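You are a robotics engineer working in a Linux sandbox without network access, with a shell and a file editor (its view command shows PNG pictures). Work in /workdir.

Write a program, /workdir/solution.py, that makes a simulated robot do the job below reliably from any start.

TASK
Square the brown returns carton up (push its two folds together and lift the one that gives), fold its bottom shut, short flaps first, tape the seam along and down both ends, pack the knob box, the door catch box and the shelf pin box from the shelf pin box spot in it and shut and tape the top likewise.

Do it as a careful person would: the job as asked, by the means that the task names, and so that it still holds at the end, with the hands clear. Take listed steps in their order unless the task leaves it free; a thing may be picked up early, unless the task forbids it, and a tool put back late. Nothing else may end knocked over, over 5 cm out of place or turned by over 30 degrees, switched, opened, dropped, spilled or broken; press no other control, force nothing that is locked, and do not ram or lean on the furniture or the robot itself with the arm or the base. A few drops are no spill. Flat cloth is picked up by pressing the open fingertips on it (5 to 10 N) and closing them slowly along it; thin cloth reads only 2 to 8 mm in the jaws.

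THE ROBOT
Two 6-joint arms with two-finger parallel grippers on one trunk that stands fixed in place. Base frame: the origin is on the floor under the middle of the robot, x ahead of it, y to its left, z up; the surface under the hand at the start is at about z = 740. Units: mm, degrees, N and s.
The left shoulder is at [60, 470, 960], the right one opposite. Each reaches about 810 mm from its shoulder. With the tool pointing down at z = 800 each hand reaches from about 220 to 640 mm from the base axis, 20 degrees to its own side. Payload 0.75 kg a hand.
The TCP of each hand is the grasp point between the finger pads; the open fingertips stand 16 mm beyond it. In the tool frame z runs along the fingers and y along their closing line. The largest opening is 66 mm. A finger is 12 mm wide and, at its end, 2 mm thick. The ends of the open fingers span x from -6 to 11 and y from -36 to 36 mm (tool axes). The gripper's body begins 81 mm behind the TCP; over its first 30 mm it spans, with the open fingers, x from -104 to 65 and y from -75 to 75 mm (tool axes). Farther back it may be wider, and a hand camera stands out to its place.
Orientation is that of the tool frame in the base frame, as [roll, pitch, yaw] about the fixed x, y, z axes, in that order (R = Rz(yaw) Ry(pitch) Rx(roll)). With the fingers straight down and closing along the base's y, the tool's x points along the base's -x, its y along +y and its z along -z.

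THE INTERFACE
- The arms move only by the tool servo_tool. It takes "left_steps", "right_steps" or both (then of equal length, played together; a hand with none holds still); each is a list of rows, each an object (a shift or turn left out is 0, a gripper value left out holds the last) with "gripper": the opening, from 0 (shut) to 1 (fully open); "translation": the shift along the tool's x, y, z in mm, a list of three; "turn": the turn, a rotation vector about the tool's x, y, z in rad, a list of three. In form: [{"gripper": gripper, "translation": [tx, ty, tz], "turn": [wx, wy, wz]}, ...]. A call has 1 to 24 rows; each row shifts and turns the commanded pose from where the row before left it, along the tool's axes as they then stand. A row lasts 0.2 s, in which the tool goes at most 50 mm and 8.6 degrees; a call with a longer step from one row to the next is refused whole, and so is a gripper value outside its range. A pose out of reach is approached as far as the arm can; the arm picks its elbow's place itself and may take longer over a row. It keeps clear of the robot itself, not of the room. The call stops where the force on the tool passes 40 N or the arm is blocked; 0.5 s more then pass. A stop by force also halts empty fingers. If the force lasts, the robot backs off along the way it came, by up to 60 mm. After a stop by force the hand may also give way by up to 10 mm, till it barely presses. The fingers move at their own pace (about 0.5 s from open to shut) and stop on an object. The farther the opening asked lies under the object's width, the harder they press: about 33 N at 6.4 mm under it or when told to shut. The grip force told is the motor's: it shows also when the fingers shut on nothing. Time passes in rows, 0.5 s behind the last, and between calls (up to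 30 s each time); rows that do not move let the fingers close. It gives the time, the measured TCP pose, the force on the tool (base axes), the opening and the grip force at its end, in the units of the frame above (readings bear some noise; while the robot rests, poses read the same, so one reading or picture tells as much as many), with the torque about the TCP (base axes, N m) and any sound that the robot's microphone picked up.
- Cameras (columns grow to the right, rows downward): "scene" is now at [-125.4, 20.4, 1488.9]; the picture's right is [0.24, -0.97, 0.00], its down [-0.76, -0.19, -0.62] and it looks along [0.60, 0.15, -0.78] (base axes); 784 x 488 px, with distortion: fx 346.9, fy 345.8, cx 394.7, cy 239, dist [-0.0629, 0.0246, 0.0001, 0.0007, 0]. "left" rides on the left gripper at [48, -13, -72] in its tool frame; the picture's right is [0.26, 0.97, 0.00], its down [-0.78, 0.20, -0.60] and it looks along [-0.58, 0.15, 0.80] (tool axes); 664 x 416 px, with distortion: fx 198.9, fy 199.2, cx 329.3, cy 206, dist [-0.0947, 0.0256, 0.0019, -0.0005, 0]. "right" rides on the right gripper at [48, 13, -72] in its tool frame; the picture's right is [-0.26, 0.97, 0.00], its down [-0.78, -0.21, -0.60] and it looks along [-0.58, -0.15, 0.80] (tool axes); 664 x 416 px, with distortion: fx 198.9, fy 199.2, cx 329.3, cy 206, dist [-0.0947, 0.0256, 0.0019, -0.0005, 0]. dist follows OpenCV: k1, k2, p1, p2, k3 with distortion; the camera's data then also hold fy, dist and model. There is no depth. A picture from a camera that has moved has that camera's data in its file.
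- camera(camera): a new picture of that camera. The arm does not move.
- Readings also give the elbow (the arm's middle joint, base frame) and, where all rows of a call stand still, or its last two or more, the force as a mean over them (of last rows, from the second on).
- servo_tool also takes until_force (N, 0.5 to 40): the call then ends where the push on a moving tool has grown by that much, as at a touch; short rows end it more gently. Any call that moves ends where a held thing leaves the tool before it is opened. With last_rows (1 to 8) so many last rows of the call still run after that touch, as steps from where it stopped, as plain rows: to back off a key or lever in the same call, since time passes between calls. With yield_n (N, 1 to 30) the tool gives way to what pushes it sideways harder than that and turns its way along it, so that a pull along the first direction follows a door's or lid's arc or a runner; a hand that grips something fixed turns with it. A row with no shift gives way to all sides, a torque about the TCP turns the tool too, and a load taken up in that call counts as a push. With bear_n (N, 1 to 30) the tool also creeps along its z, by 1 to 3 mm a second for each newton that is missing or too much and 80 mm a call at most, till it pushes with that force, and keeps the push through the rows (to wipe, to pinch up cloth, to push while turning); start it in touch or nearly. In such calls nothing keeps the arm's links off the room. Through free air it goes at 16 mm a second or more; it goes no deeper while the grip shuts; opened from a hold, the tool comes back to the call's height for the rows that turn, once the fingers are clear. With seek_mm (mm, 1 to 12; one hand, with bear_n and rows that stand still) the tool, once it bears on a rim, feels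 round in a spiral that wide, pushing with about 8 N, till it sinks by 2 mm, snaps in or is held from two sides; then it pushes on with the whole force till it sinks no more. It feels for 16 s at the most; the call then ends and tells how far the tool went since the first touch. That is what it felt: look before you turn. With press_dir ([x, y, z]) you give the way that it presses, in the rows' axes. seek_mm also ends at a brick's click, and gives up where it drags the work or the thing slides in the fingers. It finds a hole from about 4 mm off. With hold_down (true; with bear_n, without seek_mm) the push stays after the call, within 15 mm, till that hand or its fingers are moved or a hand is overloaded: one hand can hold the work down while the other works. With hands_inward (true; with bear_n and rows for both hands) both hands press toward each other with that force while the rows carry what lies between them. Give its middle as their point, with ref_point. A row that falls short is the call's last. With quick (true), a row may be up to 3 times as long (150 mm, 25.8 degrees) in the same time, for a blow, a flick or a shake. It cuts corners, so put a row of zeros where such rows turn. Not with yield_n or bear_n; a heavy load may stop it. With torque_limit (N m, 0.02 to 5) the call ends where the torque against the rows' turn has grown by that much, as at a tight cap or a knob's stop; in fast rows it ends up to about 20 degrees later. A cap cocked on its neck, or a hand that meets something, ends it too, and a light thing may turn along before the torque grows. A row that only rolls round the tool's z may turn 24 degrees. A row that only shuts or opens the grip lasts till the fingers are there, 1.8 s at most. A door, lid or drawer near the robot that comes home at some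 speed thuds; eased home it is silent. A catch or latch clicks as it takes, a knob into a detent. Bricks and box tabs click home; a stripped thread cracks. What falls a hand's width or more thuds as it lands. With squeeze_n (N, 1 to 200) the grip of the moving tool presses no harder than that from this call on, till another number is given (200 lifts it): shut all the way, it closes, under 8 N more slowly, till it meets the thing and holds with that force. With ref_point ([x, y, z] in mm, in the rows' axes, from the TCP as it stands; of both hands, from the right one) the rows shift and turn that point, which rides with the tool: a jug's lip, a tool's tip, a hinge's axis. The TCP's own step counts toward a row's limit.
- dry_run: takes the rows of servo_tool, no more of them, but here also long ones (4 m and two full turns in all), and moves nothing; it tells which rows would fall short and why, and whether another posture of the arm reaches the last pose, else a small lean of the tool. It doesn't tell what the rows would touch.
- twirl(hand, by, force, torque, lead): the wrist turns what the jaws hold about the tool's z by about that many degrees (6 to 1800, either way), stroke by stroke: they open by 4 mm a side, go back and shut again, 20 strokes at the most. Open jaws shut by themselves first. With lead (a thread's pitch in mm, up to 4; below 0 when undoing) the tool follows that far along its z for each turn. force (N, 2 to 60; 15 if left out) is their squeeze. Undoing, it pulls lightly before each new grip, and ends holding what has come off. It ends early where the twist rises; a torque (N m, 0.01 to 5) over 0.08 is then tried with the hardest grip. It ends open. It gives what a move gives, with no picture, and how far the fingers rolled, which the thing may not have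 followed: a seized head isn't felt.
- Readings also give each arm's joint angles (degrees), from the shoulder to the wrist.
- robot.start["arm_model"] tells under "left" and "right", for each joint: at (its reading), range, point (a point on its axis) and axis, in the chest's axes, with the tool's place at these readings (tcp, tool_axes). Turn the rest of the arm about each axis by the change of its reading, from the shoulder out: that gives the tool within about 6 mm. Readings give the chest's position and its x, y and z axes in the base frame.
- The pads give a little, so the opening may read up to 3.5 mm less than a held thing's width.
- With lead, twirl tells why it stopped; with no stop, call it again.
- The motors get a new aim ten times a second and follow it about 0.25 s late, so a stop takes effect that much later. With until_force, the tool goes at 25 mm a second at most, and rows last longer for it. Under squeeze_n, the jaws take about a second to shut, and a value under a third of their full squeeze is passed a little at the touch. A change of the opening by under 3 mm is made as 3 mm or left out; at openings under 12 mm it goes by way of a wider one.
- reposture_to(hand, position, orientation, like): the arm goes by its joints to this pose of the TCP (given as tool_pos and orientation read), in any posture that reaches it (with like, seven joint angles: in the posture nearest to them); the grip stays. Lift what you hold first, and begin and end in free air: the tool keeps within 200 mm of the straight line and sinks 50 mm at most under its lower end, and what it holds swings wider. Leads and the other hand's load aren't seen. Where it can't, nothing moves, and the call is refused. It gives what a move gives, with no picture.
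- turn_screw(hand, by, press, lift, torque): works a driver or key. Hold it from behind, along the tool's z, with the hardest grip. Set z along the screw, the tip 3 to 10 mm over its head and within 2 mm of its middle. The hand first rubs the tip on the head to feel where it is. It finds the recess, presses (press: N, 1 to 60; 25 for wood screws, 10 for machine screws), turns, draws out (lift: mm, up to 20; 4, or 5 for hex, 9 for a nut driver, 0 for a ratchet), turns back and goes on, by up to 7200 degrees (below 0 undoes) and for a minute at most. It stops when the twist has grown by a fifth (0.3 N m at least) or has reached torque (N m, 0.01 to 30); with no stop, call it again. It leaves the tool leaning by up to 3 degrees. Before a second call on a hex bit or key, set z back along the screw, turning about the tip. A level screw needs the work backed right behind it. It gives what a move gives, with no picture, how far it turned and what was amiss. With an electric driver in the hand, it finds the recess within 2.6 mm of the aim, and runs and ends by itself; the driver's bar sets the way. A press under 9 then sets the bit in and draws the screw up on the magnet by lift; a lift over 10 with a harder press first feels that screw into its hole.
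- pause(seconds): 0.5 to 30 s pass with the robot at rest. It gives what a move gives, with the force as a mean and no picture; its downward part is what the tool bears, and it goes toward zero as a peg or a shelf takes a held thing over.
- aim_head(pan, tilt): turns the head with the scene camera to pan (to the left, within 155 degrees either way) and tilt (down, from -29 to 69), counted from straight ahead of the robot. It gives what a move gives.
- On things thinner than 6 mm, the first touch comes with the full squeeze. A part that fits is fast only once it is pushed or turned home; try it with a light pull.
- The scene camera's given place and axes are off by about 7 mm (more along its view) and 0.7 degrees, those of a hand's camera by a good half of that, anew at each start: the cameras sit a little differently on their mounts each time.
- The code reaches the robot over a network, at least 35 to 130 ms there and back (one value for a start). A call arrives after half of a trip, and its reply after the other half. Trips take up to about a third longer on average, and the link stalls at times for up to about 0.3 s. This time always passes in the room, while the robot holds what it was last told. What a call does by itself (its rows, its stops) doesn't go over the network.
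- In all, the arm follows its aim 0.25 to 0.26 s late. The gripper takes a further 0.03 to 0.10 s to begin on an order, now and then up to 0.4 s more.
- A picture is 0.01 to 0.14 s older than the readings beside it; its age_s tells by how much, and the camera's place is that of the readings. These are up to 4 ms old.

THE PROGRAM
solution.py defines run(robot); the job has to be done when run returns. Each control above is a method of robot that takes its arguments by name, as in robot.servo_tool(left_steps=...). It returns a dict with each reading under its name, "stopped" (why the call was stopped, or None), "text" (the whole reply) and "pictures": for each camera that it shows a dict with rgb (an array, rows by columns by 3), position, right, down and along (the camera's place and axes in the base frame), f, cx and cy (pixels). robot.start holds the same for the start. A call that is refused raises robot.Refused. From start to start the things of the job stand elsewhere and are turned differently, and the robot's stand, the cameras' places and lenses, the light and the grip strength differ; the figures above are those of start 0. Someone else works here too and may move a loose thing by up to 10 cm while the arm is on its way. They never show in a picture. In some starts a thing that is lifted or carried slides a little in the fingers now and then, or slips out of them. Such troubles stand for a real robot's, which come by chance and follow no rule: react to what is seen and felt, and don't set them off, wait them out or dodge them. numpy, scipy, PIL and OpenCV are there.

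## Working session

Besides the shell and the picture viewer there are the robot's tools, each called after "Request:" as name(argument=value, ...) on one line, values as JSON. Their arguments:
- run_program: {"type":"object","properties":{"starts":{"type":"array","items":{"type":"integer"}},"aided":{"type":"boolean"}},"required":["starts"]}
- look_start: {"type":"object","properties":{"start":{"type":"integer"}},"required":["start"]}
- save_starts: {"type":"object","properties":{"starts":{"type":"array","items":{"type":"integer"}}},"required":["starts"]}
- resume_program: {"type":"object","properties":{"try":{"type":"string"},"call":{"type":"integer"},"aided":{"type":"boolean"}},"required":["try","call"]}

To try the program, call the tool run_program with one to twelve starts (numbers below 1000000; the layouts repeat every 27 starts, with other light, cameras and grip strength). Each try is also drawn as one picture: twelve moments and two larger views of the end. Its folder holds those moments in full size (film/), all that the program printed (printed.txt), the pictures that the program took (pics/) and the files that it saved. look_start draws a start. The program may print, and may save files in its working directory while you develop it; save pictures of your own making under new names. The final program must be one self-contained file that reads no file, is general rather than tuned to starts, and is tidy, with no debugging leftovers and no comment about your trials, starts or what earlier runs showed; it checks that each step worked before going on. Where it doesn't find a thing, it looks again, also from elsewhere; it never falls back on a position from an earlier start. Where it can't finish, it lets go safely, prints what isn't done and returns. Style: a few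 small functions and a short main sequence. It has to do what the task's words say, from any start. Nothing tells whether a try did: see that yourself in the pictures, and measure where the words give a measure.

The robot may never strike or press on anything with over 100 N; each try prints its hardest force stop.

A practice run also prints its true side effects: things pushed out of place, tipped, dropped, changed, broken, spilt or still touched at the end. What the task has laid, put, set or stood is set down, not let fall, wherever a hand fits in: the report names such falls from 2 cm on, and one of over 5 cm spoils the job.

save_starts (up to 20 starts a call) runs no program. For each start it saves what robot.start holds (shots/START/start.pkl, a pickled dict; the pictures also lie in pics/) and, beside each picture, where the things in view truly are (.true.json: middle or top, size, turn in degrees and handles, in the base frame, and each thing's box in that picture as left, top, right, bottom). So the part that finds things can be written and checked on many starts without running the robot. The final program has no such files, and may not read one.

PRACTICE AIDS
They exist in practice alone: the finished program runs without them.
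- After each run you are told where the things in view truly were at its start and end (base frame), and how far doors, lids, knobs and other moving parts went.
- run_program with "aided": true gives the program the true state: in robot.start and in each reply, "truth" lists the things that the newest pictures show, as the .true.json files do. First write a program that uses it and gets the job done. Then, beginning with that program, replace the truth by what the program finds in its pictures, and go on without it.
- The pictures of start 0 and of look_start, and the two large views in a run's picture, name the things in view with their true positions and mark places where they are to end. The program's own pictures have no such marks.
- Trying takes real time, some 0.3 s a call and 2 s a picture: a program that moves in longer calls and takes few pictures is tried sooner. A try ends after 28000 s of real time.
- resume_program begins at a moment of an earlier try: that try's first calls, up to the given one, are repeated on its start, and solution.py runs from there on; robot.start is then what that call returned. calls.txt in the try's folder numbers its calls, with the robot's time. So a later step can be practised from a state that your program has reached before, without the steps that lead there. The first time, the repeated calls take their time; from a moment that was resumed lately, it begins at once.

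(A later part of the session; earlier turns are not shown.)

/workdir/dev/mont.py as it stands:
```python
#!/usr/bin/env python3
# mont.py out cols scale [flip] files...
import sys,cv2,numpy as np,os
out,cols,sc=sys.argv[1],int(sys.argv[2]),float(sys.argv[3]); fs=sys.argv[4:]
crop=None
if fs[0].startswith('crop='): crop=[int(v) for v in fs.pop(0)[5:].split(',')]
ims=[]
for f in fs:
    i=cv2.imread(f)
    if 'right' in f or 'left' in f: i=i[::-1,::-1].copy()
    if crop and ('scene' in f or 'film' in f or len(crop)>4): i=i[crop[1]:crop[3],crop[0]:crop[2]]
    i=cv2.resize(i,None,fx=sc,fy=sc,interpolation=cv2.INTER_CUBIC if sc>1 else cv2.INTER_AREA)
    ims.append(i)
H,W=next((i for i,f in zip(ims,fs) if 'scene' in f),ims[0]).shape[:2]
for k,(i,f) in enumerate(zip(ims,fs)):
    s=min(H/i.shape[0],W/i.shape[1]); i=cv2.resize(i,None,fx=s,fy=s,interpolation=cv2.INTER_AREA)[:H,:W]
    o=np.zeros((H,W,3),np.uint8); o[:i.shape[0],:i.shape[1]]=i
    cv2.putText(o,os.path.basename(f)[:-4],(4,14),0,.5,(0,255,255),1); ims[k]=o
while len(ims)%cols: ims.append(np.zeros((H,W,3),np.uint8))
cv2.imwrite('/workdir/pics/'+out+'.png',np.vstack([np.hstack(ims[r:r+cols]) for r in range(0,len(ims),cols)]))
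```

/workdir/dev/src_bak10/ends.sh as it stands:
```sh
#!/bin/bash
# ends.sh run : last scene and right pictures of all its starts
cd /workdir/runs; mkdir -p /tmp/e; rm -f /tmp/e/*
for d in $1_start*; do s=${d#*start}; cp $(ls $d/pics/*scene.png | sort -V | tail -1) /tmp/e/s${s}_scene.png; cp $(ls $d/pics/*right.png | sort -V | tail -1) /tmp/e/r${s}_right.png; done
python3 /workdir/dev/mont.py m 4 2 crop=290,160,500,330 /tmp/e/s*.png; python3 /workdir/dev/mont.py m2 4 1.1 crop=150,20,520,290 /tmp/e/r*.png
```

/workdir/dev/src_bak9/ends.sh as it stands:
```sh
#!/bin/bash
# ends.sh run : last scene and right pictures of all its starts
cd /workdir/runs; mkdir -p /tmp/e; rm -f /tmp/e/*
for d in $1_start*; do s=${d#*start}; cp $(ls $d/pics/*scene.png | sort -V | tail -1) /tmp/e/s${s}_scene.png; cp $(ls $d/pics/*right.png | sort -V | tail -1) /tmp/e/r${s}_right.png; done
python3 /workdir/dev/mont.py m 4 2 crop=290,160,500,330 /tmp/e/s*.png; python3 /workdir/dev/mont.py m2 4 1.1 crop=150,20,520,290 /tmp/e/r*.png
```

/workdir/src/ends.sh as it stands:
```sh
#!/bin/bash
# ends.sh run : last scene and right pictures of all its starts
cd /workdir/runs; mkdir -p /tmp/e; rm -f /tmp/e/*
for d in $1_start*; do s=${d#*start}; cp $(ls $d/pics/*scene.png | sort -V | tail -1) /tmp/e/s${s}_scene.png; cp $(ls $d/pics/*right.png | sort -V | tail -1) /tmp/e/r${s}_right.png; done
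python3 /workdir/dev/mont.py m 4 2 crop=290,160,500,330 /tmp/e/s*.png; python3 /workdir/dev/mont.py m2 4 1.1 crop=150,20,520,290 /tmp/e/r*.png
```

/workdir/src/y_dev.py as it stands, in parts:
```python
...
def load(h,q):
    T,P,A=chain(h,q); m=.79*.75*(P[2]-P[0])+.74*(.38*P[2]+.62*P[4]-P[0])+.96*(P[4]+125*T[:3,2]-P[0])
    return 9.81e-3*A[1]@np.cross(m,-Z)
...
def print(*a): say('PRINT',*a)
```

```bash
cd /workdir/src; ./ends.sh 079; cmp ../solution.py ../runs/079_start78/solution.py && cmp ../solution.py ../runs/078_start66/solution.py && echo same file
```

```text
same file
```

View /workdir/pics/m.png

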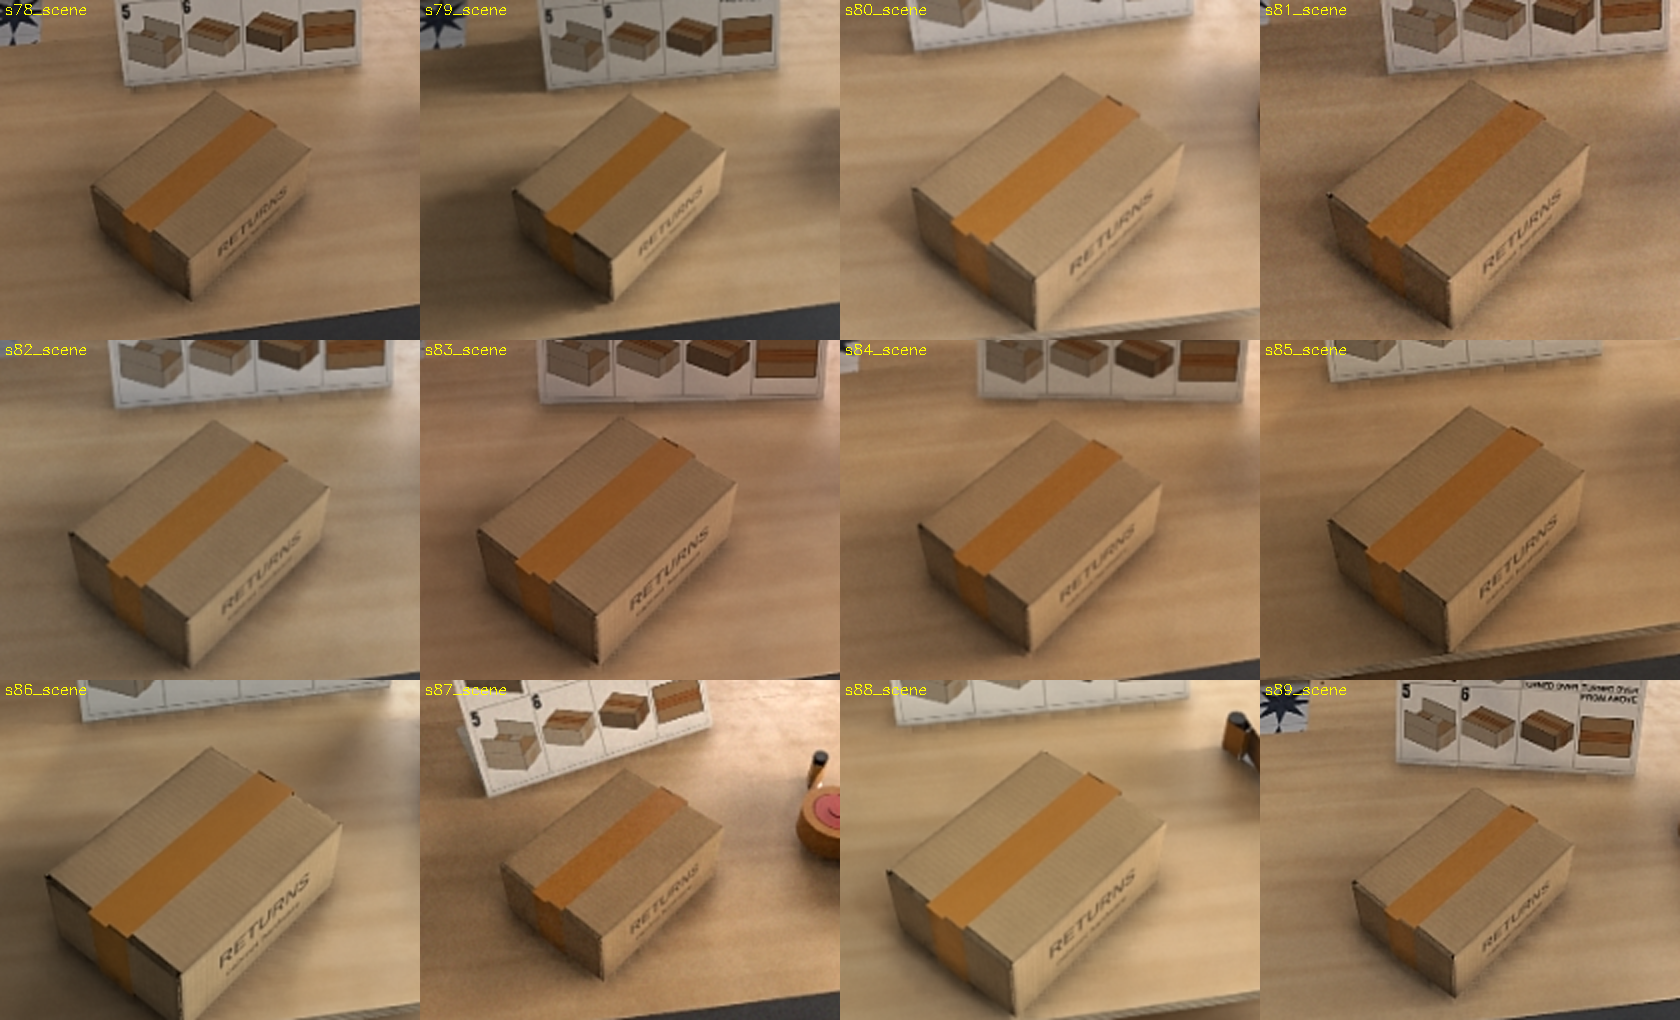

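View /workdir/pics/m2.png

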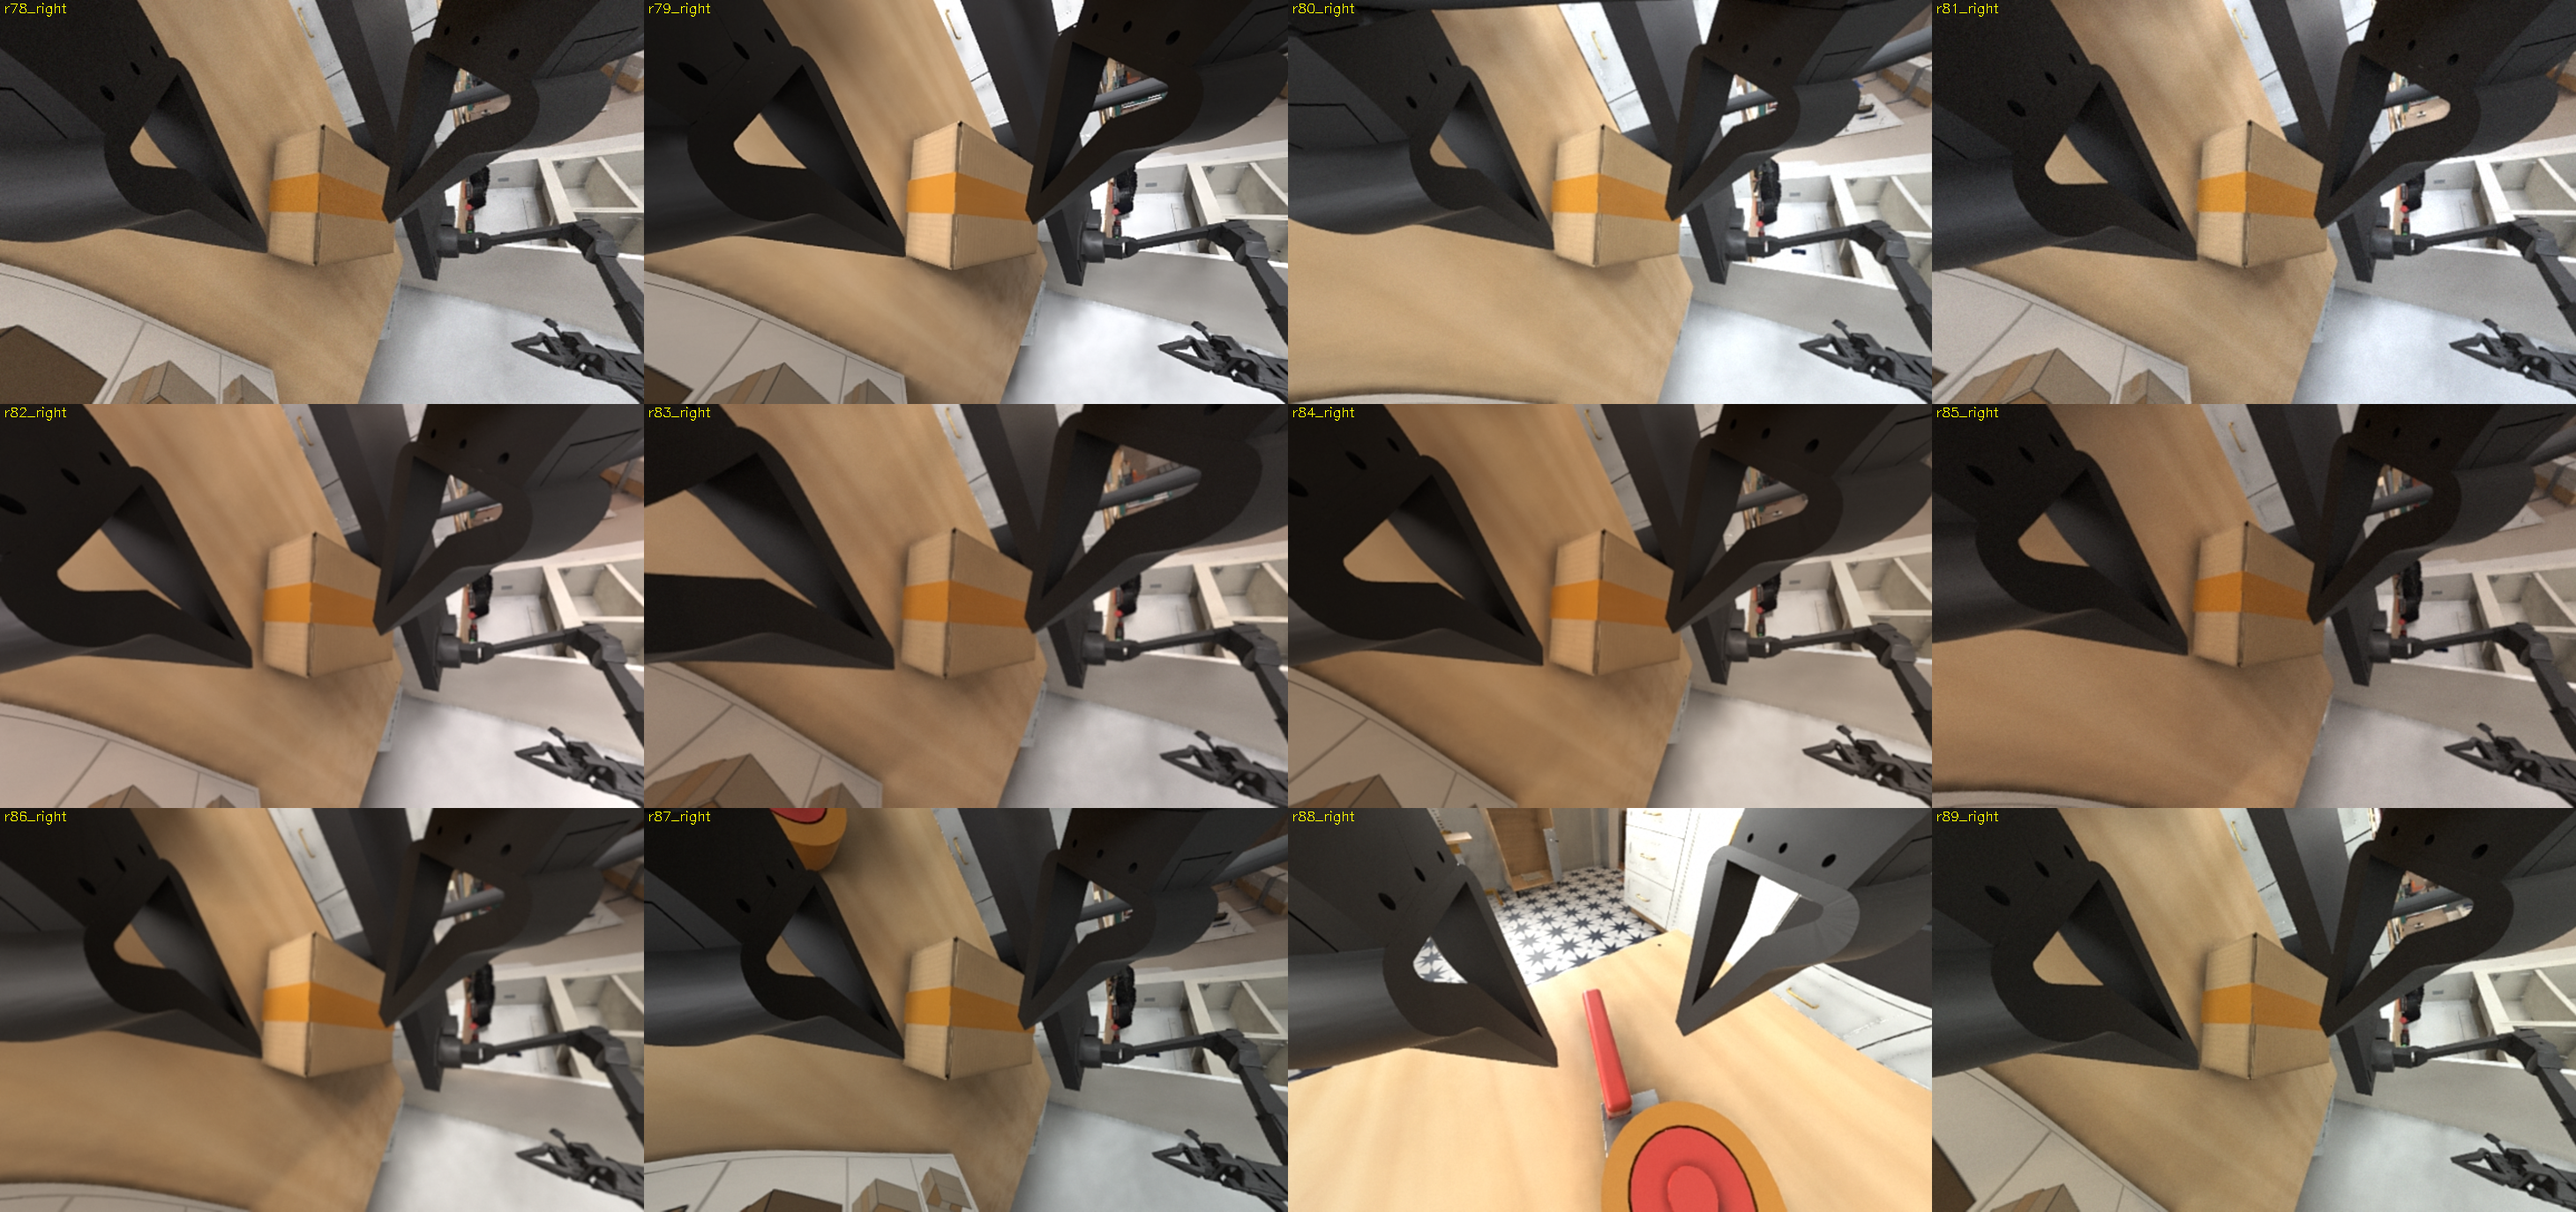

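```bash
cd /workdir/src; cat > bottoms.py <<'EOF'
import glob,json,sys,os,cv2,numpy as np
ref=np.array(json.load(open(sorted(glob.glob('/workdir/runs/079_start78/pics/*right.json'))[-1]))['position'])
tiles=[]
for d in sorted(sum((glob.glob(f'/workdir/runs/{r}_start*') for r in sys.argv[1:]),[]),key=lambda d:int(d.split('start')[1])):
    F=sorted(glob.glob(d+'/pics/*.json'),key=lambda f:int(os.path.basename(f).split('_')[0]))
    B=[i for i,f in enumerate(F) if f.endswith('right.json') and np.linalg.norm(np.array(json.load(open(f))['position'])-ref)<30]
    print(os.path.basename(d),[os.path.basename(F[i]) for i in B])
    im=lambda i:cv2.imread(F[i][:-4]+'png')
    a=cv2.resize(im(B[0]-1)[130:330,300:500],(200,200)); b=cv2.resize(im(B[0])[60:260,250:430],(180,200)); c=cv2.resize(im(B[-1])[80:230,270:405],(180,200))
    t=np.hstack([a,b,c]); cv2.putText(t,d.split('start')[1],(3,16),0,.6,(0,255,255),2); tiles.append(t)
while len(tiles)%3: tiles.append(0*tiles[0])
cv2.imwrite('/workdir/pics/m.png',np.vstack([np.hstack(tiles[i:i+3]) for i in range(0,len(tiles),3)]))
EOF
python3 bottoms.py 078 079
```

```text
078_start66 ['296_right.json', '498_right.json']
078_start67 ['298_right.json', '523_right.json']
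078_start68 ['270_right.json', '552_right.json']
078_start69 ['295_right.json', '496_right.json']
078_start70 ['271_right.json', '474_right.json']
078_start71 ['273_right.json', '485_right.json']
078_start72 ['288_right.json', '549_right.json']
078_start73 ['268_right.json', '468_right.json']
078_start74 ['287_right.json', '529_right.json']
078_start75 ['271_right.json', '465_right.json']
078_start76 ['271_right.json', '473_right.json']
078_start77 ['270_right.json', '480_right.json']
079_start78 ['271_right.json', '463_right.json']
079_start79 ['271_right.json', '482_right.json']
079_start80 ['288_right.json', '481_right.json']
079_start81 ['274_right.json', '486_right.json']
079_start82 ['271_right.json', '464_right.json']
079_start83 ['304_right.json', '516_right.json']
079_start84 ['287_right.json', '499_right.json']
079_start85 ['281_right.json', '484_right.json']
079_start86 ['271_right.json', '481_right.json']
079_start87 ['278_right.json', '478_right.json']
079_start88 ['284_right.json', '485_right.json']
079_start89 ['272_right.json', '498_right.json']
```

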